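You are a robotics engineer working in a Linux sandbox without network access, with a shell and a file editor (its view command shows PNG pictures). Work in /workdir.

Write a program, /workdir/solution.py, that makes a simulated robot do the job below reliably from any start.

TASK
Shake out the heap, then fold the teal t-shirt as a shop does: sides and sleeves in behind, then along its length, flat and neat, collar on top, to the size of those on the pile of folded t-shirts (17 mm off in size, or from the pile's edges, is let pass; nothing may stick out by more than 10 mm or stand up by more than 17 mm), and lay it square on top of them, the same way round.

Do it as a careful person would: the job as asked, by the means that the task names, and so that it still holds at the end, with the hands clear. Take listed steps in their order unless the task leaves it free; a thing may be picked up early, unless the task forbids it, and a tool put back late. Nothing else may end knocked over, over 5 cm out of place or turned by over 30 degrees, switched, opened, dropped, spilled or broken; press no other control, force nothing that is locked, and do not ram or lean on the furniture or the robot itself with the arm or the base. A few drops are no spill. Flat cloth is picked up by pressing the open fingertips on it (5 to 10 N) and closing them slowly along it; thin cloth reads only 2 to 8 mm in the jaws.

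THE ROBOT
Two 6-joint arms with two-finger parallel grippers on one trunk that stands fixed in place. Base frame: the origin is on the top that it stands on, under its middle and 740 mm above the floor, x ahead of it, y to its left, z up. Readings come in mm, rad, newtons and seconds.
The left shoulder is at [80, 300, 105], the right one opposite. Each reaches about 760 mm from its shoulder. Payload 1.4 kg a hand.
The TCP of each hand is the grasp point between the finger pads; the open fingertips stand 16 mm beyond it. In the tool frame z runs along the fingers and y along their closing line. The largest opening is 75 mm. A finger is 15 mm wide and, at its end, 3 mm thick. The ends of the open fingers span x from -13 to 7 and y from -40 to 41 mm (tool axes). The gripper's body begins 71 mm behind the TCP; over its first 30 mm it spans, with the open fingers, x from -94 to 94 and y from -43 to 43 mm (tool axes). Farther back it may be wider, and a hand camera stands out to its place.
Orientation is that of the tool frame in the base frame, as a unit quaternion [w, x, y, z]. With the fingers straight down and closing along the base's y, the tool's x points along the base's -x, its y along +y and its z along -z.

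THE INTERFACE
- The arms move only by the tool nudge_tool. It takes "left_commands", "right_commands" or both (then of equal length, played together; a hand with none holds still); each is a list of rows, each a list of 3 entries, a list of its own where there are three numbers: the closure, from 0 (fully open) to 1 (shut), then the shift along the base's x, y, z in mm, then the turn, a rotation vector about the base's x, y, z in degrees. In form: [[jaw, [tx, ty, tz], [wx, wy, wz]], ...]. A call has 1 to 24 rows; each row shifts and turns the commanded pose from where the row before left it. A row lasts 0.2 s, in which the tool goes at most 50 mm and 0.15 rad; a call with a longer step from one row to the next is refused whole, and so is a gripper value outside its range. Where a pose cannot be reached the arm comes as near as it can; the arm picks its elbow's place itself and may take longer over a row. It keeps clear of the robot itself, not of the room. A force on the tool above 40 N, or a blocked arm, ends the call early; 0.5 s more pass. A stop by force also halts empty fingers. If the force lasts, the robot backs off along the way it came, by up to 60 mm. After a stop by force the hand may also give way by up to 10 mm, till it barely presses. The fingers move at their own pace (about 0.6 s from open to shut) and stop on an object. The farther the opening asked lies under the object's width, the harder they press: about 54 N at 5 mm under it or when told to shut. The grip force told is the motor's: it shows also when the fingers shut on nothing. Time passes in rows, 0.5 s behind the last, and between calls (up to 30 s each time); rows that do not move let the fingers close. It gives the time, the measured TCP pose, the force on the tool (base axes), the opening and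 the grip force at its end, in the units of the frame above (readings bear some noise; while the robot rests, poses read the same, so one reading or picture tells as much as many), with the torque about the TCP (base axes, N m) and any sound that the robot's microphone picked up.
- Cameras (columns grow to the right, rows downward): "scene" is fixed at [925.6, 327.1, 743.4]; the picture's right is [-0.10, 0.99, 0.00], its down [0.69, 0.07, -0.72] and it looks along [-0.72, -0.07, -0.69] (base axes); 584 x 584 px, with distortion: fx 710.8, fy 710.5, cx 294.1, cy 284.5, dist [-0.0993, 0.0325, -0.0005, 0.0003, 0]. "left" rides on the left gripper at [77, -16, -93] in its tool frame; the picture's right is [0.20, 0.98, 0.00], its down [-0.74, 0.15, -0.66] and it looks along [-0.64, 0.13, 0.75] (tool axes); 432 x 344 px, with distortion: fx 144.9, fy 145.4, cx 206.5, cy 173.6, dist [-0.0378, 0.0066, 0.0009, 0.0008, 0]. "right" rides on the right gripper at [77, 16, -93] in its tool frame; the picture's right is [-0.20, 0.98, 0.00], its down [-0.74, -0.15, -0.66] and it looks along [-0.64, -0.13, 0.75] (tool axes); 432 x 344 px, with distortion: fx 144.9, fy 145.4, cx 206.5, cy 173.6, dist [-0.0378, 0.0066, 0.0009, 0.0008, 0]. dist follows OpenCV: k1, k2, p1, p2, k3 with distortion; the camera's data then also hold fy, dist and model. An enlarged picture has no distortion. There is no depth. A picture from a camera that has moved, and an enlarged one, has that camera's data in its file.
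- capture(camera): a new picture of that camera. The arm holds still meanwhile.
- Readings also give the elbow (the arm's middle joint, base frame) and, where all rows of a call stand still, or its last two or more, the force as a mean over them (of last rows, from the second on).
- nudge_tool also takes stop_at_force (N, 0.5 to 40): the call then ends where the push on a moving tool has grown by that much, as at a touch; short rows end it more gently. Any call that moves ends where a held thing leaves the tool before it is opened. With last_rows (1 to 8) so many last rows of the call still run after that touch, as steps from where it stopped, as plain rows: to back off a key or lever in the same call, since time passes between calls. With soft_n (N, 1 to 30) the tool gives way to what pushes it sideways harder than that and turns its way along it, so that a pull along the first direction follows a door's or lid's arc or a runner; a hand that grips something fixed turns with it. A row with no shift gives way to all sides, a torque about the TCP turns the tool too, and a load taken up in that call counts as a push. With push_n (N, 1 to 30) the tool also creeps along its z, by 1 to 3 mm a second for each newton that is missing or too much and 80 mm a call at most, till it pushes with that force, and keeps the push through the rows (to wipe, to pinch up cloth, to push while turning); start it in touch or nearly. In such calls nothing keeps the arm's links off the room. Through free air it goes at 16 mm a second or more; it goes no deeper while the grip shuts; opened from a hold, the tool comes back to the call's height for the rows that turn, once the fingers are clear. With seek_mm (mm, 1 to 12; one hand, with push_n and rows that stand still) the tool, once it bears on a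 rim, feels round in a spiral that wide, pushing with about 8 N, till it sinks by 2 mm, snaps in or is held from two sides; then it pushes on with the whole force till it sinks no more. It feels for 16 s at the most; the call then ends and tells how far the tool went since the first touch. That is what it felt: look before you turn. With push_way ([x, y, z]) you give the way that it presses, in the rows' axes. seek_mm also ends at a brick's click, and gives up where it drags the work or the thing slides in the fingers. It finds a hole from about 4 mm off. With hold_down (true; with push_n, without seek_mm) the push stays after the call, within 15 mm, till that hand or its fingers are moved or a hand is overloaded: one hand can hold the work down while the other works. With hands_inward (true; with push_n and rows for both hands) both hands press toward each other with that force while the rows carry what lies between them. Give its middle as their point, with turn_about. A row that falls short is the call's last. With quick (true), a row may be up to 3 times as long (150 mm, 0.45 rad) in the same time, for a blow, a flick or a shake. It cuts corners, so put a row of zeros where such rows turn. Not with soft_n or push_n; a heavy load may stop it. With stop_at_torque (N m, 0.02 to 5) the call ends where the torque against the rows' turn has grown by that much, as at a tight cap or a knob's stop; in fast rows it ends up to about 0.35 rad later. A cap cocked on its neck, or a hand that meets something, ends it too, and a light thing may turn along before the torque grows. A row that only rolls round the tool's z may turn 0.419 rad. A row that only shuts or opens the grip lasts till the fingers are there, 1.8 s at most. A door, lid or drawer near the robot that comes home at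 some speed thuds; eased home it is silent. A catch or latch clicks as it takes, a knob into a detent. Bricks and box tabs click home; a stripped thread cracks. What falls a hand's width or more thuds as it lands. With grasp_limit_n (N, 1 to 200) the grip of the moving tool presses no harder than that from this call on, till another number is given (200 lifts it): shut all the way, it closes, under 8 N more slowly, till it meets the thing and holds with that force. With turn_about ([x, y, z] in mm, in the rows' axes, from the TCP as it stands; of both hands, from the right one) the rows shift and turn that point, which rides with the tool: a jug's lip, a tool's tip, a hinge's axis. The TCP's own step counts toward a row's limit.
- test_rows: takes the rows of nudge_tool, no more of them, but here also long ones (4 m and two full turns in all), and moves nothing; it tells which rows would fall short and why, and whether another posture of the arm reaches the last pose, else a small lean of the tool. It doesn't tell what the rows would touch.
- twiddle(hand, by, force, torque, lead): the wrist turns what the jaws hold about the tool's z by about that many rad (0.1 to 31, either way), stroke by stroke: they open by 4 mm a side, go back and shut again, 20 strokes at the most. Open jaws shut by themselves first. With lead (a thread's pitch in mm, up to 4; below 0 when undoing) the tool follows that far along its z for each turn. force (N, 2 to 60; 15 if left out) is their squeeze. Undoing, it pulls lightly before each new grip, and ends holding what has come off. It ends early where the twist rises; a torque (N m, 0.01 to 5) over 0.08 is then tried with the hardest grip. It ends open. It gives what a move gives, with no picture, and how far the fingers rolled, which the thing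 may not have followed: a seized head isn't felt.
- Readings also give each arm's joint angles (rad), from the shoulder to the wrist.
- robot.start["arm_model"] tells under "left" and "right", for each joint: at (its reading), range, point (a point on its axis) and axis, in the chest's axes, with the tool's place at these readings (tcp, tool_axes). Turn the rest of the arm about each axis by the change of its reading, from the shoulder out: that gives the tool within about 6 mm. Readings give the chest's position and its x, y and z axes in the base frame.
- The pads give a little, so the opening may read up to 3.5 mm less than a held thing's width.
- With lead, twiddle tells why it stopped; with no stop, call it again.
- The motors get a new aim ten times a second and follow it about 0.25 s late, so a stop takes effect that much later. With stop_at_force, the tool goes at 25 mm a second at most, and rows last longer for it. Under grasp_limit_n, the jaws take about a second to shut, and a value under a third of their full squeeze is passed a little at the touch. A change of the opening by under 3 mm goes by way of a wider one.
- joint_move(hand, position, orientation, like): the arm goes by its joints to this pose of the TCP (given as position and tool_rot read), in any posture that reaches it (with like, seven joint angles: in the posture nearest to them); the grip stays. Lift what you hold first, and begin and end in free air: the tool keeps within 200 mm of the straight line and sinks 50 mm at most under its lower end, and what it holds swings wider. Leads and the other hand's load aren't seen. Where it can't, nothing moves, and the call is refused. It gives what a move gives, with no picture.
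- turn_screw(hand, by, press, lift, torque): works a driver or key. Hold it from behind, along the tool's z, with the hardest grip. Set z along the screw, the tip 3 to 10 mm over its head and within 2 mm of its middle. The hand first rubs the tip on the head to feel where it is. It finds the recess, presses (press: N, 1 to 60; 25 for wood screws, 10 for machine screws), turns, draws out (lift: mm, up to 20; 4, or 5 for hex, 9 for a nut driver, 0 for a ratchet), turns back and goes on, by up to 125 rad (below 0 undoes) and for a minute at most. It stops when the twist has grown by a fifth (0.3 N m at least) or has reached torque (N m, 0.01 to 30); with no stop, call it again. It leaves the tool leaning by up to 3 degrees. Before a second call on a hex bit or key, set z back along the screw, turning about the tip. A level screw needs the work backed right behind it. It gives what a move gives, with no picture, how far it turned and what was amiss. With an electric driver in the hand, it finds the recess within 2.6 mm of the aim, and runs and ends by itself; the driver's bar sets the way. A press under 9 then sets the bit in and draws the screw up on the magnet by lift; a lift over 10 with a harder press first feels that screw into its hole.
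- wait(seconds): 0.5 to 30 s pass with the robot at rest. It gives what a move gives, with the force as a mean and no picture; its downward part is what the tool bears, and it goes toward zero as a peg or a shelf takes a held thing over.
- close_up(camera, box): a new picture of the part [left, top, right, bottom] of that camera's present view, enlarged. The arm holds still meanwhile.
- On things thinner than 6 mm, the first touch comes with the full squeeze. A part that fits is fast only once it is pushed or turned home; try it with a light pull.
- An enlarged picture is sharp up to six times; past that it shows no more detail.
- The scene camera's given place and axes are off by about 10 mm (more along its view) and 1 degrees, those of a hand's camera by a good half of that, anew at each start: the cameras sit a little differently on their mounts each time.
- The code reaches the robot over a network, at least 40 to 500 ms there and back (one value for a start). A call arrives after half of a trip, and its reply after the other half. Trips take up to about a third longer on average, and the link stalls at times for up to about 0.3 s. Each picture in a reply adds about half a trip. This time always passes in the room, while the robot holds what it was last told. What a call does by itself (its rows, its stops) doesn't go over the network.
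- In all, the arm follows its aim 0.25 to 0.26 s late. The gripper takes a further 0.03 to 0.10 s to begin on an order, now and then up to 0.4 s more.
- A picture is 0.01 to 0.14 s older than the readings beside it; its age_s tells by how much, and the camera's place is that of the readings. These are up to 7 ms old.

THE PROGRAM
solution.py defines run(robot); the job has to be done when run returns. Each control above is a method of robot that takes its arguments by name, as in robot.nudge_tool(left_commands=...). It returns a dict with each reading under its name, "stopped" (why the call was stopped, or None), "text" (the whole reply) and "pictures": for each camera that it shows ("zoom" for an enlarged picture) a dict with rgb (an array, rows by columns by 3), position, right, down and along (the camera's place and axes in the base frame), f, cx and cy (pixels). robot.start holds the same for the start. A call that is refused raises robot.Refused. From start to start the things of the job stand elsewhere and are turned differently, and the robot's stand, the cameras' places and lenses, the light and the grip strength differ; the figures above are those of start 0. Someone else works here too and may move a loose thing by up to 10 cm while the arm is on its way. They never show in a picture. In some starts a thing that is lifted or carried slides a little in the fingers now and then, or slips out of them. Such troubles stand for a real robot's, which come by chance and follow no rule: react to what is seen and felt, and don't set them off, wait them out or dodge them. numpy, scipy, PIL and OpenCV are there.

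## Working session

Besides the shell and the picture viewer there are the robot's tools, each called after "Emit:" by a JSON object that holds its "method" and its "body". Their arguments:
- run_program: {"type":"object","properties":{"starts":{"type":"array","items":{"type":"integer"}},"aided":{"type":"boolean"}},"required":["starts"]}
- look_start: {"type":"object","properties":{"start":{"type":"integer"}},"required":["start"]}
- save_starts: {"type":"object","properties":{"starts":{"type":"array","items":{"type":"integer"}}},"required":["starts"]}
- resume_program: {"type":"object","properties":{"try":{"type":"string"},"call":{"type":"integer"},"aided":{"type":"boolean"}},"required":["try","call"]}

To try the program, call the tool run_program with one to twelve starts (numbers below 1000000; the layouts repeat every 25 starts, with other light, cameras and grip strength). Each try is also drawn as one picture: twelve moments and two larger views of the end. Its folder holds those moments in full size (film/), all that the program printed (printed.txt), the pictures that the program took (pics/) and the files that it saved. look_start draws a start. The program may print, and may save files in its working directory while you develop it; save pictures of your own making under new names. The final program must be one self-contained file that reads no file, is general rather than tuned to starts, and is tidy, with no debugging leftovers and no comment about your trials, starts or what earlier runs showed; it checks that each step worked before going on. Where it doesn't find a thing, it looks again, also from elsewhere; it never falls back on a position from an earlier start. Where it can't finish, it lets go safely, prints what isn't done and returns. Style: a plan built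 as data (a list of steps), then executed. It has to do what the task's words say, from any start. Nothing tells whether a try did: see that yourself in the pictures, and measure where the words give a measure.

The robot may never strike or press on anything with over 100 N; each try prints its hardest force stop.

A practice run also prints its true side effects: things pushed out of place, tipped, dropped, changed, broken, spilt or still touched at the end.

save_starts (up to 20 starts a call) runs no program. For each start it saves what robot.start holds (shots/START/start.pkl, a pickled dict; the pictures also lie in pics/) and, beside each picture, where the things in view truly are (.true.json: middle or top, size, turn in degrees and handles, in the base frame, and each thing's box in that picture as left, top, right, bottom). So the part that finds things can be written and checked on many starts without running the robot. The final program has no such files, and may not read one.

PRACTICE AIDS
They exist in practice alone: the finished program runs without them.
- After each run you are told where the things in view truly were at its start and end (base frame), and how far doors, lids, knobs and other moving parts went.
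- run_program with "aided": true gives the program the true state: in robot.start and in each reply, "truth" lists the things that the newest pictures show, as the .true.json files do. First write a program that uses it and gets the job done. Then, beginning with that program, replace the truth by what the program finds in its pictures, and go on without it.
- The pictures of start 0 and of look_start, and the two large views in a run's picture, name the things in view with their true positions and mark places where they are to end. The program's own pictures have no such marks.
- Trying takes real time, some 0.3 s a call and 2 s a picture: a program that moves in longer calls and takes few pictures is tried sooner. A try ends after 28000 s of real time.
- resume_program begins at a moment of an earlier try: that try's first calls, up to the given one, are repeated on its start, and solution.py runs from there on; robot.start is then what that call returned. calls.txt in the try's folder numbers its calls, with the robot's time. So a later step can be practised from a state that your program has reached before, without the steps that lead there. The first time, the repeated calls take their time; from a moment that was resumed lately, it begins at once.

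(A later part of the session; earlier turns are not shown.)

View /workdir/dev/m1.png

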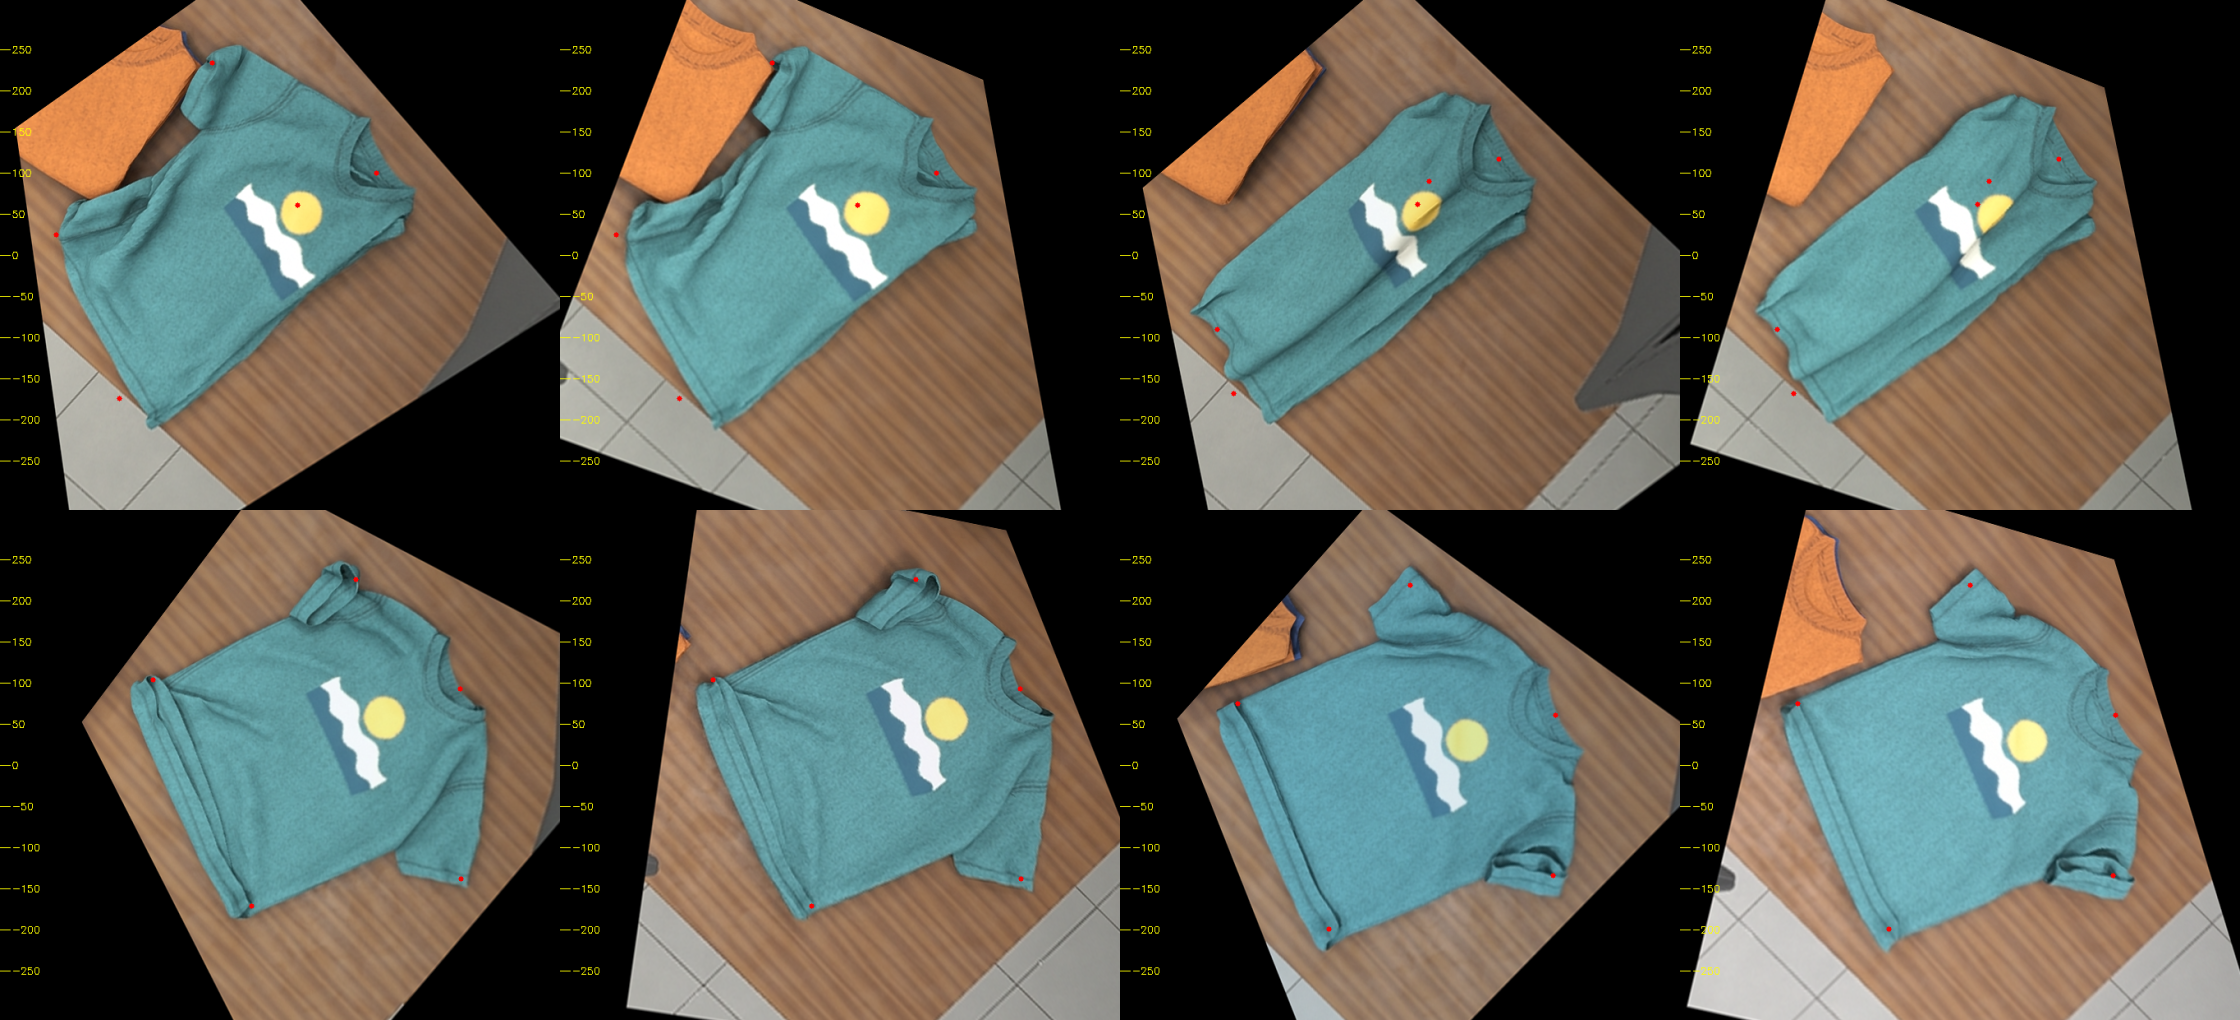

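```bash
cd /workdir/dev; cat x_probe.py; head -c 1500 /workdir/runs/046_start8/log.txt; tail -5 /workdir/runs/048_start2/calls.txt | cut -c1-600; cat /workdir/runs/048_start2/printed.txt | head
```

```text
def own(h,q):
    b=chain(h,q)[2]; hand=b[10:]; col=np.hypot(*(hand-BASE[h])[:,:2].T); col=np.hypot(col,np.maximum(0,hand[:,2]-105))-RADII[10:]
    up=np.linalg.norm(hand[:,None]-b[:4],axis=-1)-RADII[10:,None]-RADII[:4]; pole=np.hypot(*b[:,:2].T)-RADII
    return min(col.min()-55,up.min(),pole.min()-30)
def run(robot):
    arms=Arms(robot); arms.anchor(); arms.travel({h:lookout(h,-.3*MIRROR[h])*[1,1,1,.8,0,0] for h in HANDS},SHUT); n=int(_os.getcwd().split('start')[-1]); rng=np.random.default_rng(n); out=[]; t0=_time.time()
    while _time.time()-t0<150:
        Q=dict(arms.command)
        if n==8:
            h=HANDS[rng.integers(2)]; p=np.array([rng.uniform(40,300),-MIRROR[h]*rng.uniform(0,330),rng.uniform(40,420)]); hs=[h]
            Q[h]=stance({},{h:(p,bearing(p-BASE[h])+rng.uniform(-90,90),rng.uniform(0,40))},3)[0][h]+rng.normal(0,1,6)*[.1,.1,.2,.2,.4,.3]; Q[h]=np.clip(Q[h],LOW+.05,HIGH-.05)
            if not -45<own(h,Q[h])<0: continue
        else:
            F=Frame((rng.uniform(180,450),rng.uniform(-200,200)),rng.uniform(100,165)); z=rng.choice([20,60,150,260]); hs=HANDS
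            Q=stance(Q,{h:(F(0,MIRROR[h]*80,z),F.angle-90+180*(h=='left' and rng.random()<.3),rng.uniform(-15,35)) for h in HANDS},30)[0]
            Q={h:np.clip(Q[h]+rng.normal(0,1,6)*[.06,.06,.08,.12,.2,.2],LOW+.05,HIGH-.05) for h in HANDS}
            if not -40<gaps(*[chain(h,Q[h])[2] for h in HANDS]).min()<10: continue
        at=lambda u:{h:arms.command[h]+(Q[h]-arms.command[h])*u for h in HANDS}; U=np.r_[np.linspace(0,.7,6),np.linspace(.7,1,20)[1:]]; args={}
        for h in hs:
            P=[chain(h,at(u)[h]) for u in U]
            args[h+'_commands']=[[1,(c[0]-a[0]).tolist(),Rotation.from_matrix(c[1]@a[1].T).as_rotvec(degrees=True).tolist()] for a,c in zip(P,P[1:])]
        try: t=robot.test_rows(**args)['text']
        except robot.Refused as e: t='REFUSED '+str(e)
        out.append(([at(u) for u in U],t))
    _pickle.dump(out,open('tests.pkl','wb'))
  run.travel t=5.3 r6 | l 362,394,416 e -1,1,5 F 0,-1,-1 op 0.3 | r 359,-393,417 e -4,1,6 F 0,0,-1 op 0.1 gap 442  
181 333.9 s nudge_tool
182 334.8 s joint_move
183 335.8 s joint_move
184 336.8 s nudge_tool
185 337.0 s capture
```

```bash
cd /workdir/dev; wc -l src/*.py *.py; cat src/a_model.py
```

```text
   240 src/a_model.py
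   170 src/b_arms.py
   221 src/c_eyes.py
   112 src/d_things.py
    11 src/e_shirt.py
   133 src/f_bench.py
   176 src/g_job.py
   128 arm.py
   105 bot2.py
   206 bot3.py
    85 bot4.py
     7 build.py
  1170 built.py
    18 exp_final1.py
    28 fitcol.py
    29 geo.py
    54 hooks.py
    13 jerr.py
   131 kin.py
    37 manh.py
    53 mock.py
    12 mont.py
    13 rect.py
    17 see.py
    16 srect.py
    24 survey_search.py
    12 t1.py
    10 tops.py
    14 vw.py
    37 x_aided.py
    15 x_final.py
    25 x_probe.py
  3322 total
import itertools
import math

import cv2
import numpy as np
from scipy.ndimage import map_coordinates
from scipy.spatial.transform import Rotation

HANDS = ('left', 'right')
UP = np.array([0.0, 0.0, 1.0])


class Trouble(Exception):
    """A step went wrong. The hands let go, and the plan goes on from what the cameras show."""


def heading(angle):
    """Level unit vector at an angle in degrees."""
    return np.array([math.cos(math.radians(angle)), math.sin(math.radians(angle)), 0.0])


def bearing(v):
    return math.degrees(math.atan2(v[1], v[0]))


def wrap(angle, turn=360):
    return (angle + turn / 2) % turn - turn / 2


def level(point, z=0.0):
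    return np.array([point[0], point[1], z], float)


def turned(axis, angle):
    return Rotation.from_rotvec(axis * angle, degrees=True).as_matrix()


class Frame:
    """A place and a direction on the table. Called with (ahead, left, up), it gives a point of the base frame."""

    def __init__(self, origin, angle):
        self.origin, self.angle = level(origin), angle
        self.ahead, self.left = heading(angle), heading(angle + 90)

    def __call__(self, ahead, left=0.0, up=0.0):
        return self.origin + self.ahead * ahead + self.left * left + UP * up

    def place(self, points):
        return self.origin[:2] + np.asarray(points) @ np.array([self.ahead[:2], self.left[:2]])

    def local(self, points):
        return (np.asarray(points)[..., :2] - self.origin[:2]) @ np.array([self.ahead[:2], self.left[:2]]).T


# ------------------------------------------------------------------ the arms' geometry (mm, rad)

BASE = {'left': np.array([60.0, 300.0, 105.0]), 'right': np.array([60.0, -300.0, 105.0])}
MIRROR = {'left': -1, 'right': 1}
UPPER_ARM, FOREARM, WRIST, ELBOW_OFFSET = 264.0, 252.25, 74.0, 0.2403
TCP = np.array([44.5, 0.0, 166.0])      # from the wrist's hub, in tool axes
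TIP = np.array([-1.0, 0.0, 16.0])       # middle between the fingertips, from the TCP
LOW = np.array([-2.58, -0.75, 0.45, -1.536, -1.535, -2.059])
HIGH = np.array([2.58, 2.059, 3.054, 1.536, 1.535, 2.059])
HAND_BALLS = np.array(                  # x, y, z from the TCP and radius: body, camera and open fingers
    [[-45, 0, -150, 36], [-45, 0, -110, 36], [-72, 0, -84, 30], [-15, 0, -80, 28], [-25, 0, -42, 22], [0, 0, -5, 20],
     [15, 6, -112, 14], [48, 11, -108, 14], [80, 16, -103, 22]]
    + [[x, side * y, z, radius] for side in (-1, 1)
       for x, y, z, radius in ([-68, 52, -76, 28], [-15, 54, -76, 28], [-25, 48, -42, 22], [-6, 40, -8, 15])], float)
RADII = np.r_[55, 55, 55, 66, 30, 30, 30, 30, 30, 40, 50, 42, 44, HAND_BALLS[:, 3]]
BASE_RADIUS, POST_RADIUS = 62, 35       # of an arm's base and of the post at the origin
ROOM = 30                               # kept between the robot's parts


def attitude(yaw, tilt=0.0):
    """Tool axes for pinching up a ridge that runs along yaw, with the fingers tilted toward it."""
    return Rotation.from_euler('ZY', [yaw, -tilt], degrees=True).as_matrix() @ np.diag([-1.0, 1.0, -1.0])


def ridge_of(axes):
    return bearing(np.cross(axes[:, 1], UP))


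def chain(hand, q):
    """TCP, tool axes and the centres of the balls that cover the arm, for joints of any leading shape."""
    a, b, c, d, e, f = np.moveaxis(np.asarray(q, float)[..., None], -2, 0)
    out = np.concatenate([np.cos(a), np.sin(a), 0 * a], -1)
    side = np.concatenate([-np.sin(a), np.cos(a), 0 * a], -1)

    def way(angle):
        return out * np.sin(angle) + UP * np.cos(angle)

    def between(start, end, shares):
        return start[..., None, :] + (end - start)[..., None, :] * shares[:, None]

    shoulder = BASE[hand] + 20 * out
    elbow = shoulder + UPPER_ARM * way(b)
    wrist = elbow + FOREARM * way(b + c - ELBOW_OFFSET)
    x, z = way(b + c + d + math.pi / 2), way(b + c + d)
    hub = wrist + WRIST * z
    motors = np.stack([wrist + 12 * z, hub, hub - 62 * x], -2)
    y, z = side * np.cos(e) + z * np.sin(e), z * np.cos(e) - side * np.sin(e)
    x, y = x * np.cos(f) + y * np.sin(f), y * np.cos(f) - x * np.sin(f)
    axes = np.stack([x, y, z], -1)
    tcp = hub + axes @ TCP
    balls = [between(shoulder, elbow, np.arange(2, 6) / 5), between(elbow, wrist, np.arange(1, 7) / 6), motors,
             tcp[..., None, :] + (HAND_BALLS[:, :3] * [1, MIRROR[hand], 1]) @ np.swapaxes(axes, -1, -2)]
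    return tcp, axes, np.concatenate(balls, -2)


def fingertips(hand, q):
    tcp, axes, _ = chain(hand, q)
    return tcp + axes @ TIP


def gaps(first, second):
    """For each ball of one arm, the room to the other arm."""
    distance = np.linalg.norm(first[..., :, None, :] - second[..., None, :, :], axis=-1)
    return (distance - RADII[:, None] - RADII).min(-1)


def own_gaps(hand, balls):
    """For each ball of the hand, the room to its own upper arm and base and to the post."""
    hand_balls = balls[..., 10:, :]
    upper_arm = (np.linalg.norm(hand_balls[..., None, :] - balls[..., None, :4, :], axis=-1) - RADII[:4]).min(-1)
    from_base = hand_balls - BASE[hand]
    base = np.hypot(np.linalg.norm(from_base[..., :2], axis=-1), np.maximum(0, from_base[..., 2])) - BASE_RADIUS
    post = np.linalg.norm(hand_balls[..., :2], axis=-1) - POST_RADIUS
    return np.minimum.reduce([upper_arm, base, post]) - RADII[10:]


def firmness(yaw, lean, tilt, swing):
    """Weights on turns about a ridge along yaw, about the closing line and about the vertical."""
    return np.array([lean * heading(yaw), tilt * heading(yaw + 90), swing * UP])


def settle(joints, goals, inertia):
    """Joints that best meet the goals, from the given ones on, and the cost that is left.

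    A goal is (fingertip point, tool axes, firmness). Hands without a goal stay and are kept clear of."""
    moved = [hand for hand in HANDS if hand in goals]
    before = np.concatenate([joints[hand] for hand in moved])
    parked = {hand: chain(hand, joints[hand])[2] for hand in joints if hand not in goals}
    low, high = np.tile(LOW, len(moved)) + 0.1, np.tile(HIGH, len(moved)) - 0.1

    def misfit(x):
        parts, balls = [inertia * (x - before), 400 * (x - np.clip(x, low, high))], dict(parked)
        for i, hand in enumerate(moved):
            point, wanted, weights = goals[hand]
            tcp, axes, balls[hand] = chain(hand, x[:, 6 * i:6 * i + 6])
            turn = Rotation.from_matrix(axes @ wanted.T).as_rotvec()
            underside = (balls[hand][..., 2] - RADII)[:, RADII > 25]
            parts += [2 * (tcp + axes @ TIP - point), turn @ weights.T,
                      0.5 * np.maximum(0, min(point[2], 45) + 15 - underside), np.maximum(0, ROOM - own_gaps(hand, balls[hand]))]
        if len(balls) == 2:
            parts.append(np.maximum(0, ROOM - gaps(balls['left'], balls['right'])))
        return np.concatenate(parts, 1)

    x, unit = before.copy(), np.eye(len(before))
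    for _ in range(40):
        errors = misfit(np.vstack([x, x + 1e-5 * unit]))
        slope = (errors[1:] - errors[0]).T / 1e-5
        steps = [-np.linalg.solve(slope.T @ slope + damping * unit, slope.T @ errors[0])
                 for damping in (1, 30, 1e3, 3e4, 1e6)]
        trials = x + np.array([step * 0.4 / max(np.abs(step).max(), 0.4) for step in steps] + [0 * x])
        costs = (misfit(trials) ** 2).sum(1)
        x = trials[costs.argmin()]
        if costs[-1] - costs.min() < 0.002 + 0.001 * costs.min():
            break
    return dict(joints, **{hand: x[6 * i:6 * i + 6] for i, hand in enumerate(moved)}), costs.min()


def stance(joints, grips, swing):
    """Joints with level fingertips over each grip (point, ridge yaw, tilt), and their cost."""
    joints, goals = dict(joints), {}
    for hand, (point, yaw, tilt) in grips.items():
        toward = point - BASE[hand]
        far = np.clip((np.hypot(*toward[:2]) - 200) / 450, 0, 1)
        roll = math.radians(np.clip(wrap(bearing(toward) - yaw), -105, 105))
        joints[hand] = np.array([math.radians(bearing(toward)), 1.2 * far, 2.2 - 1.5 * far, 0.9 - 0.4 * far, 0, roll])
        goals[hand] = (point + 20 * UP, attitude(yaw, tilt), firmness(yaw, 200, 8, swing))
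    joints, cost = settle(joints, goals, 0.1)
    return shifted(joints, {hand: goals[hand][0] for hand in goals}), cost


def shifted(joints, points):
    """The same attitudes with the fingertips at other points, the closing lines level."""
    goals = {}
    for hand, point in points.items():
        axes = chain(hand, joints[hand])[1]
        yaw = ridge_of(axes)
        tilt = math.degrees(math.atan2(axes[:, 2] @ heading(yaw), -axes[2, 2]))
        goals[hand] = (point, attitude(yaw, tilt), firmness(yaw, 200, 30, 60))
    return settle(joints, goals, 1)[0]


def route(joints, ways, step, leans=None, turn=0.0):
    """Joints that take the fingertips through the ways' points, in steps of that length, and their mean cost.

    Two hands turn with the line between them, one hand by `turn` degrees. At each point the fingers lean
    by `leans` degrees to the left of that line (from the right hand to the left one), if they can."""
    hands = list(ways)
    points = {hand: np.array([fingertips(hand, joints[hand]), *ways[hand]]) for hand in hands}
    start = {hand: chain(hand, joints[hand])[1] for hand in hands}
    legs = np.max([np.linalg.norm(np.diff(points[hand], axis=0), axis=1) for hand in hands], 0)
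    marks = np.r_[0, np.cumsum(legs + 1e-6)]
    stops = np.linspace(0, marks[-1], math.ceil(marks[-1] / step) + 1)
    track = {hand: np.stack([np.interp(stops, marks, column) for column in points[hand].T], 1) for hand in hands}
    if len(hands) == 2:
        across = track['left'] - track['right']
        line = np.degrees(np.unwrap(np.arctan2(across[:, 1], across[:, 0])))
    else:
        line = ridge_of(start[hands[0]]) + turn * stops / stops[-1]
    lean = {}
    for hand in hands:
        fingers = start[hand][:, 2]
        now = math.degrees(math.atan2(fingers @ heading(line[0] + 90), -fingers[2]))
        lean[hand] = np.interp(stops, marks, np.r_[now, leans or np.zeros(len(legs))]) - now
    stages, total = [], 0.0
    for i in range(1, len(stops)):
        goals = {hand: (track[hand][i], turned(heading(line[i]), lean[hand][i]) @ turned(UP, line[i] - line[0]) @ start[hand],
                        firmness(line[i], 8, 20, 20)) for hand in hands}
        joints, cost = settle(joints, goals, 4)
        stages.append({hand: joints[hand] for hand in hands})
        total += cost
    return stages, total / len(stages)


def best_stance(joints, grips, ways, leans=None, swing=30):
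    """Of the ways to stand over the grips (point, ridge yaw), the one that best suits what follows, and its cost."""
    options = {}
    for hand, (point, yaw) in grips.items():
        tried = [(stance({}, {hand: (point, yaw + flip, tilt)}, swing)[1], yaw + flip, tilt)
                 for flip in (0, 180) for tilt in (-15, 5, 35)]
        options[hand] = [(point, yaw, tilt) for cost, yaw, tilt in tried if cost < min(tried)[0] + 90]
    found = []
    for choice in itertools.product(*options.values()):
        posture, cost = stance(joints, dict(zip(grips, choice)), swing)
        if all(max(np.abs(posture[hand] - other[hand]).max() for hand in grips) > 0.15 for other, _ in found):
            found.append((posture, cost + route(posture, ways, 90, leans)[1]))
    return min(found, key=lambda option: option[1])
```

```bash
cd /workdir/dev; cat src/b_arms.py src/c_eyes.py
```

```text
# ------------------------------------------------------------------ moving the arms

STIFFNESS = np.array([80, 80, 80, 10, 10, 10.0])                 # N m per rad
FRICTION = np.array([0.006, 0.015, 0.017, 0.021, 0.010, 0.016])  # rad by which a joint trails its command
SAG = np.array([0, -0.002, 0.005, 0, 0, 0])
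SHUT, HALF_OPEN, WIDE_OPEN = 1.0, 0.5, 0.0
EMPTY = 0.7                                                      # mm that shut fingers read with no cloth in them


def lookout(hand, yaw):
    """High, folded posture in which the hand's camera looks down on the table."""
    return np.array([yaw, -0.24, 1.12, 1.44, -0.2 * MIRROR[hand], 1.95 * MIRROR[hand]])


def pressing(hand, q, force):
    """What the soft joints must be told beyond q for the fingertips to press straight down with that force."""
    heights = fingertips(hand, np.vstack([q, q + 1e-5 * np.eye(6)]))[:, 2]
    return -force * (heights[1:] - heights[0]) / 1e-2 / STIFFNESS


class Arms:
    """Both arms, driven by their joints through the rows of nudge_tool."""

    def __init__(self, robot):
        self.robot, self.reply = robot, robot.start
        self.offset = {hand: np.zeros(6) for hand in HANDS}      # true joints less read joints
        self.joints = {hand: self.measured(hand) for hand in HANDS}
        self.command = dict(self.joints)
        self.trend = {hand: np.zeros(6) for hand in HANDS}       # the way in which each joint last moved
        self.jaw = dict.fromkeys(HANDS, WIDE_OPEN)

    def measured(self, hand):
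        a, sign = self.reply[hand + '_joint angles'], MIRROR[hand]
        return np.array([sign * a[0], a[1], a[3], a[4], sign * (a[5] - math.pi / 2), sign * a[6]]) + self.offset[hand]

    def tip(self, hand):
        return fingertips(hand, self.joints[hand])

    def opening(self, hand):
        return self.reply[hand + '_opening']

    def holds(self, hand):
        return self.jaw[hand] == SHUT and self.opening(hand) > EMPTY

    def anchor(self):
        """Make the commanded poses known, since rows only tell changes."""
        for hand in HANDS:
            q, sign = np.clip(self.command[hand], LOW + 0.03, HIGH - 0.03), MIRROR[hand]
            tcp, axes, _ = chain(hand, q)
            like = [sign * q[0], q[1], 0.0, q[2], q[3], sign * q[4] + math.pi / 2, sign * q[5]]
            try:
                self.reply = self.robot.joint_move(
                    hand=hand, position=tcp.tolist(), like=[float(angle) for angle in like],
                    orientation=np.roll(Rotation.from_matrix(axes).as_quat(), 1).tolist())
                self.command[hand] = q
            except self.robot.Refused:
                continue

    def play(self, stages, jaw=None, force=0.0, quick=False):
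        """Go through the stages ({hand: joints}). Jaw and downward force are one value, or one for each stage."""
        hands, rows = list(stages[0]), []
        was = {hand: self.measured(hand) for hand in hands}
        last = {hand: self.command[hand] for hand in hands}
        for stage, closure, push in zip(stages, np.broadcast_to(jaw, len(stages)), np.broadcast_to(force, len(stages))):
            aim = {}
            for hand, q in stage.items():
                if q is not self.joints[hand]:
                    self.trend[hand] = np.clip(self.trend[hand] + (q - was[hand]) / 0.006, -1, 1)
                self.joints[hand] = was[hand] = q
                self.jaw[hand] = self.jaw[hand] if closure is None else float(closure)
                aim[hand] = np.clip(q - self.offset[hand] + FRICTION * self.trend[hand] - SAG + pressing(hand, q, push),
                                    LOW + 0.01, HIGH - 0.01)
            rows += self.split(last, aim, 3 if quick else 1)
            last = aim
        for first in range(0, len(rows), 24):
            self.send(rows[first:first + 24], quick)

    def split(self, last, aim, pace):
        """Rows ({hand: (joints, row)}) from one command to the next, none too long."""
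        for count in itertools.count(1):
            steps, longest = {}, 0.0
            for hand in aim:
                q = np.linspace(last[hand], aim[hand], count + 1)
                tcp, axes, _ = chain(hand, q)
                shifts = np.diff(tcp, axis=0)
                turns = Rotation.from_matrix(axes[1:] @ np.swapaxes(axes[:-1], 1, 2)).as_rotvec()
                longest = max(longest, np.linalg.norm(shifts, axis=1).max() / 49, np.linalg.norm(turns, axis=1).max() / 0.147)
                steps[hand] = [(at, [self.jaw[hand], shift.tolist(), np.degrees(turn).tolist()])
                               for at, shift, turn in zip(q[1:], shifts, turns)]
            if longest <= pace:
                return [{hand: steps[hand][i] for hand in aim} for i in range(count)]

    def send(self, rows, quick):
        commands = {hand + '_commands': [row[hand][1] for row in rows] for hand in rows[0]}
        try:
            self.reply = self.robot.nudge_tool(**commands, quick=quick)
        except self.robot.Refused as refusal:
            self.joints = {hand: self.measured(hand) for hand in HANDS}
            raise Trouble(f'a move was refused: {refusal}') from None
        self.command.update({hand: rows[-1][hand][0] for hand in rows[0]})
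        trace_move(self, rows)  #dev
        if self.reply['stopped'] or any(words in self.reply['text'] for words in ('out of reach', 'commanded pose is now')):
            for hand in rows[0]:
                self.joints[hand] = self.measured(hand)
                self.command[hand] = self.joints[hand] - self.offset[hand]
            raise Trouble(self.reply['stopped'] or 'an arm fell short')

    def grip(self, hands, jaw):
        self.play([{hand: self.joints[hand] for hand in hands}], jaw)

    def carry(self, ways, step=20, leans=None, turn=0.0, quick=False):
        """Take the fingertips through the ways' points, `step` mm to a row."""
        self.play(route(self.joints, ways, step, leans, turn)[0], quick=quick)

    def travel(self, goals, jaw=None):
        """Take empty hands to other postures: directly or folded up, at once or in turn, whichever is clear."""
        def folded(q):
            return np.array([q[0], -0.2, 1.25, 1.35, 0.0, q[5]])

        options, count = {}, 15
        for hand in HANDS:
            start, end = self.joints[hand], goals.get(hand)
            vias = [[], [folded(end)], [folded(start)], [folded(start), folded(end)]] if hand in goals else [[]]
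            options[hand] = []
            for via in vias:
                corners = np.array([start, *via, goals.get(hand, start)])
                marks = np.r_[0, np.cumsum(np.abs(np.diff(corners, axis=0)).max(1) + 1e-6)]
                path = np.stack([np.interp(np.linspace(0, marks[-1], count), marks, column) for column in corners.T], 1)
                balls = chain(hand, path)[2]
                clear = (balls[..., 2] - RADII).min(1)
                risk = max(0, min(clear[0], clear[-1], 130) - 5 - clear.min()) + max(0, 20 - own_gaps(hand, balls).min())
                options[hand].append((path, balls, marks[-1], 0.2 * risk))
        along, wait, done = np.arange(count), np.zeros(count, int), np.full(count, count - 1)
        timings = [(along, along), (np.r_[along, done], np.r_[wait, along]), (np.r_[wait, along], np.r_[along, done])]
        ranked = []
        for left, right, (i, j) in itertools.product(options['left'], options['right'], timings):
            room = gaps(left[1][i], right[1][j]).min(1)
            length = max(left[2], right[2]) if len(i) == count else left[2] + right[2]
            ranked.append((length + left[3] + right[3] + 0.2 * max(0, min(40, room[0], room[-1]) - room.min()),
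                           {'left': left[0][i], 'right': right[0][j]}))
        paths = min(ranked, key=lambda option: option[0])[1]
        self.play([{hand: paths[hand][i] for hand in goals} for i in range(1, len(paths['left']))], jaw)

    def press(self, posture, points, force):
        """From just above, set the fingertips on the points and press, without pushing sideways."""
        stages = []
        for height in (20, 12, 6, 1, -2):
            lowest = {hand: point + UP * (height + 7 * abs(chain(hand, posture[hand])[1][2, 0])) for hand, point in points.items()}
            posture = shifted(posture, lowest)
            stages.append({hand: posture[hand] for hand in points})
        self.play(stages + stages[-1:] * 2, force=np.array([0, 0, 0, 0, 0.2, 0.6, 1]) * force)

    def shut(self, hands, force, rows):
        """Close the pressing fingers slowly along the cloth."""
        self.play([{hand: self.joints[hand] for hand in hands}] * rows,
                  np.linspace(self.jaw[hands[0]], SHUT, rows + 1)[1:], force * np.linspace(1.05, 0.8, rows))
        self.play([{hand: self.joints[hand] for hand in hands}], SHUT, force * 0.8)

    def release(self, hands, wipes=None, jaw=HALF_OPEN):
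        """Open, stroke the pinched ridge flat by the wipes, if any, and rise."""
        self.grip(hands, jaw)
        start = {hand: (self.tip(hand), chain(hand, self.joints[hand])[1]) for hand in hands}
        strokes = [(share, 0) for share in (0.25, 0.5, 0.75, 1)] if wipes else []
        joints, stages = self.joints, []
        for share, rise in strokes + [(1, 20), (1, 45), (1, 80)]:
            goals = {hand: (tip + UP * rise + (share * wipes[hand] if wipes else 0), axes, 8 * np.eye(3))
                     for hand, (tip, axes) in start.items()}
            joints = settle(joints, goals, 2)[0]
            stages.append({hand: joints[hand] for hand in hands})
        self.play(stages)
# ------------------------------------------------------------------ seeing

CELL = 2.0                              # mm to a cell of the table's map; its columns run along x, its rows along y
MAP_CORNER = np.array([-100.0, -700.0])
MAP = MAP_CORNER + CELL * np.stack(np.meshgrid(np.arange(480), np.arange(700)), -1)
FINGER_APEX = np.array([5.5, 0.0, 16.0])                 # the point of the shut fingers, as their camera sees it
SPREADS = np.r_[np.radians([0.8, 0.8, 0.8, 2, 2, 2]), [3.5] * 3, [0.01] * 3]   # of joint offsets and camera mounts


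def to_cells(points):
    return (np.asarray(points)[..., :2] - MAP_CORNER) / CELL


def filled(outline):
    cells = np.round(to_cells(outline) * 16).astype(np.int32)
    return cv2.fillPoly(np.zeros(MAP.shape[:2], np.uint8), [cells], 1, shift=4) > 0


def grown(mask, by):
    """The mask, grown by so many mm, or shrunk if that is below zero."""
    return depth_in(~mask) <= by if by > 0 else depth_in(mask) > -by


def depth_in(mask):
    """How many mm each cell lies inside the mask."""
    return cv2.distanceTransform(mask.astype(np.uint8), cv2.DIST_L2, 5) * CELL


def agreed(shown, seen):
    """The cells that show something in every view that sees them."""
    return (shown | ~seen).all(0) & seen.any(0)


def outline_of(mask):
    """Outline of the mask's largest piece, in mm."""
    pieces = cv2.findContours(mask.astype(np.uint8), cv2.RETR_EXTERNAL, cv2.CHAIN_APPROX_NONE)[0]
    return MAP_CORNER + CELL * max(pieces, key=cv2.contourArea)[:, 0]


class View:
    """A picture of a hand's camera, with the joints as they read and the camera's place on the tool."""

    def __init__(self, hand, picture, joints, opening):
        self.hand, self.rgb, self.joints, self.opening = hand, picture['rgb'], joints, opening
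        self.lens = np.array([[picture['f'], 0, picture['cx']], [0, picture.get('fy', picture['f']), picture['cy']], [0, 0, 1]])
        self.distortion = np.array(picture.get('dist', np.zeros(5)), float)
        tcp, axes, _ = chain(hand, joints)
        self.mount = axes.T @ (np.array(picture['position']) - tcp)
        self.aim = axes.T @ np.array([picture['right'], picture['down'], picture['along']]).T
        self.position, self.axes = self.pose(np.zeros(12))
        self.balls = []                 # of the arms, where they may hide the table

    def pose(self, errors):
        """The camera's place and axes, given the joints' offsets and the errors of its mount."""
        tcp, axes, _ = chain(self.hand, self.joints + errors[:6])
        return tcp + axes @ (self.mount + errors[6:9]), axes @ self.aim @ Rotation.from_rotvec(errors[9:]).as_matrix()

    def rays(self, pixels):
        flat = cv2.undistortPoints(np.array(pixels, float).reshape(-1, 1, 2), self.lens, self.distortion)[:, 0]
        rays = np.c_[flat, np.ones(len(flat))]
        return rays / np.linalg.norm(rays, axis=1, keepdims=True)

    def hidden(self, x, y):
        """Whether the gripper hides these directions."""
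        return (y > -0.17) & (np.abs(x) < self.opening / 190 + np.minimum(0.66, 0.19 + 0.74 * y))

    def pixels(self, points):
        """Where points show in the picture, and whether they do."""
        local = (points - self.position) @ self.axes
        x, y = (np.clip(local[..., i] / np.maximum(local[..., 2], 1e-3), -2, 2) for i in (0, 1))
        k1, k2, p1, p2, _ = self.distortion
        square = x * x + y * y
        scale = 1 + k1 * square + k2 * square ** 2
        bent = np.stack([x * scale + 2 * p1 * x * y + p2 * (square + 2 * x * x),
                         y * scale + 2 * p2 * x * y + p1 * (square + 2 * y * y)], -1)
        pixels = bent * np.diag(self.lens)[:2] + self.lens[:2, 2]
        inside = (pixels > 1).all(-1) & (pixels < np.array(self.rgb.shape[1::-1]) - 2).all(-1)
        return pixels.astype(np.float32), inside & ~self.hidden(x, y)

    def from_above(self, height):
        """The logarithm of the picture, laid on the map at that height, and the cells that it shows."""
        pixels, seen = self.pixels(np.dstack([MAP, np.full(MAP.shape[:2], float(height))]))
        rays = np.dstack([MAP, np.full(MAP.shape[:2], float(height))])[seen] - self.position
        rays /= np.linalg.norm(rays, axis=1, keepdims=True)
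        clear = np.ones(len(rays), bool)
        for centre, radius in self.balls:
            toward = centre - self.position
            clear &= rays @ toward < math.sqrt(max(0, toward @ toward - radius ** 2))
        seen[seen] = clear
        rgb = cv2.remap(self.rgb.astype(np.float32), pixels, None, cv2.INTER_LINEAR)
        return np.log(cv2.GaussianBlur(rgb, (0, 0), 0.7) + 8), seen


def matching_rays(views):
    """Rays (view, other view, ray, other ray) to the features that two views share."""
    sift, features, found = cv2.SIFT_create(contrastThreshold=0.012), [], []
    for view in views:
        points, marks = sift.detectAndCompute(cv2.cvtColor(view.rgb, cv2.COLOR_RGB2GRAY), None)
        rays = view.rays([point.pt for point in points])
        free = ~view.hidden(rays[:, 0] / rays[:, 2], rays[:, 1] / rays[:, 2])
        features.append((rays[free], marks[free]))
    for i, j in itertools.combinations(range(len(views)), 2):
        for best, second in cv2.BFMatcher().knnMatch(features[i][1], features[j][1], k=2):
            first, other = features[i][0][best.queryIdx], features[j][0][best.trainIdx]
            if best.distance < 0.8 * second.distance and np.linalg.norm(first - other) > 0.04:
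                found.append((i, j, first, other))
    return [np.array(column) for column in zip(*found)]


def apex_ray(views):
    """Ray to the point of the shut fingers: the dark wedge that stays in place through all the views."""
    view = views[0]
    tcp, axes, _ = chain(view.hand, view.joints)
    column, row = np.round(view.pixels(tcp + axes @ FINGER_APEX)[0]).astype(int)
    brightest = np.max([each.rgb.mean(2) for each in views], 0).astype(np.float32)
    down, across = np.mgrid[-8:17, -12:13]
    wedge = np.clip(np.maximum(np.abs(across) - 1.8 - 0.33 * down, -down) + 0.5, 0, 1).astype(np.float32)
    scores = cv2.matchTemplate(brightest[row - 22:row + 31, column - 26:column + 27], wedge, cv2.TM_CCOEFF_NORMED)
    peak = cv2.minMaxLoc(cv2.resize(scores, None, fx=5, fy=5, interpolation=cv2.INTER_CUBIC))[3]
    return view.rays([(np.array(peak) - 2) / 5 + [column - 14, row - 14]])[0]


def calibrated(views):
    """For each hand, the errors of its joints and its camera's mount with which the views agree best."""
    first, second, rays, other_rays = matching_rays(views)
    shut = {hand: [view for view in views if view.hand == hand and view.opening < 5] for hand in HANDS}
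    apex = {hand: apex_ray(shut[hand]) for hand in HANDS}

    def misfit(x):
        errors = dict(zip(HANDS, x[:24].reshape(2, 12) * SPREADS))
        places, axes = (np.array(part) for part in zip(*(view.pose(errors[view.hand]) for view in views)))
        axes = axes @ Rotation.from_rotvec(x[24:].reshape(-1, 3) * 0.003).as_matrix()
        base = places[second] - places[first]
        base /= np.linalg.norm(base, axis=1, keepdims=True) + 1
        a, b = np.einsum('nij,nj->ni', axes[first], rays), np.einsum('nij,nj->ni', axes[second], other_rays)
        across, other_across = np.cross(base, a), np.cross(base, b)
        parts = [(across * b).sum(1) / np.sqrt((across ** 2 + other_across ** 2).sum(1) + 1e-3)]
        for hand in HANDS:
            view, error = shut[hand][0], errors[hand]
            ray = view.aim @ Rotation.from_rotvec(error[9:]).apply(apex[hand])
            parts.append(np.cross(ray, FINGER_APEX - view.mount - error[6:9]))
        return np.concatenate(parts)

    x = np.zeros(24 + 3 * len(views))
    unit = np.eye(len(x))
    for tolerance in np.repeat([0.05, 0.02, 0.008, 0.004, 0.002], 3):
        errors = misfit(x)
        slope = np.stack([(misfit(x + 1e-3 * step) - errors) / 1e-3 for step in unit], 1)
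        weights = (tolerance / (tolerance ** 2 + errors ** 2)) ** 2
        weights[-6:] = 1
        x -= np.linalg.solve(slope.T @ (slope * weights[:, None]) + unit, slope.T @ (weights * errors) + x)
    trace('calibration', len(rays), (np.abs(errors) < 0.003).sum(), np.round(x[:24], 1), np.abs(x[24:]).max().round(1))  #dev
    return dict(zip(HANDS, x[:24].reshape(2, 12) * SPREADS))


def wood_of(views):
    """Logarithm of the table top's colour: the commonest warm one within reach."""
    samples = []
    for view in views:
        tone, seen = view.from_above(0)
        tone = tone[seen & (np.linalg.norm(MAP - [400, 0], axis=-1) < 300)]
        samples.append(tone[tone[:, 0] > tone[:, 1] + 0.12])
    return np.median(np.concatenate(samples), 0)


class Eyes:
    """The cameras on the hands."""

    def __init__(self, arms):
        self.arms, self.robot = arms, arms.robot
        self.errors = {hand: np.zeros(12) for hand in HANDS}
        self.wood = {}

    def view(self, hand, picture):
        arms = self.arms
        view = View(hand, picture, arms.measured(hand) - arms.offset[hand], arms.opening(hand))
        view.position, view.axes = view.pose(self.errors[hand])
        for arm in HANDS:
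            balls = list(zip(chain(arm, arms.measured(arm))[2], RADII))
            view.balls += [(BASE[arm] - 40 * UP, 70)] + (balls[:10] if arm == hand else balls)
        return view

    def look(self, hand):
        return self.view(hand, self.robot.capture(camera=hand)['pictures'][hand])

    def look_closely(self, view, points):
        """An enlarged picture of the part of a view that holds the points."""
        pixels, size = view.pixels(points)[0], np.array(view.rgb.shape[1::-1])
        low = np.clip(pixels.min(0), 0, size - 40)
        high = np.clip(pixels.max(0), low + 39, size)
        reply = self.robot.close_up(camera=view.hand, box=[int(edge) for edge in (*low, *high)])
        return self.view(view.hand, reply['pictures']['zoom'])

    def colours(self, views, height):
        """For each view and cell at that height, how much redder, yellower and lighter than the wood; NaN if unseen."""
        maps = []
        for view in views:
            tone, seen = view.from_above(height)
            red, green, blue = np.moveaxis(np.where(seen[..., None], tone - self.wood[view.hand], np.nan), -1, 0)
            maps.append([red - green, green - blue, green])
        return np.moveaxis(np.array(maps), 1, 0)

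    def calibrate(self):
        """Look around from several postures and work out how the joints and the cameras are off. Gives the views."""
        arms = self.arms
        views = [self.look(hand) for hand in HANDS]
        arms.anchor()
        for yaws in ((-0.65, -0.25), (-0.2, 0.2), (0.25, 0.65)):
            arms.travel({hand: lookout(hand, yaw) for hand, yaw in zip(HANDS, yaws)}, SHUT)
            views += [self.look(hand) for hand in HANDS]
        working = {hand: (np.array([330.0, -130.0 * MIRROR[hand], 150.0]), 25 * MIRROR[hand], 10) for hand in HANDS}
        arms.travel(stance(arms.joints, working, 30)[0])
        views += [self.look(hand) for hand in HANDS]
        self.errors = calibrated(views)
        for view in views:
            view.position, view.axes = view.pose(self.errors[view.hand])
        for hand in HANDS:
            arms.offset[hand] = self.errors[hand][:6]
            arms.joints[hand] = arms.joints[hand] + arms.offset[hand]
            self.wood[hand] = wood_of([view for view in views if view.hand == hand])
        return views[2:8]
```

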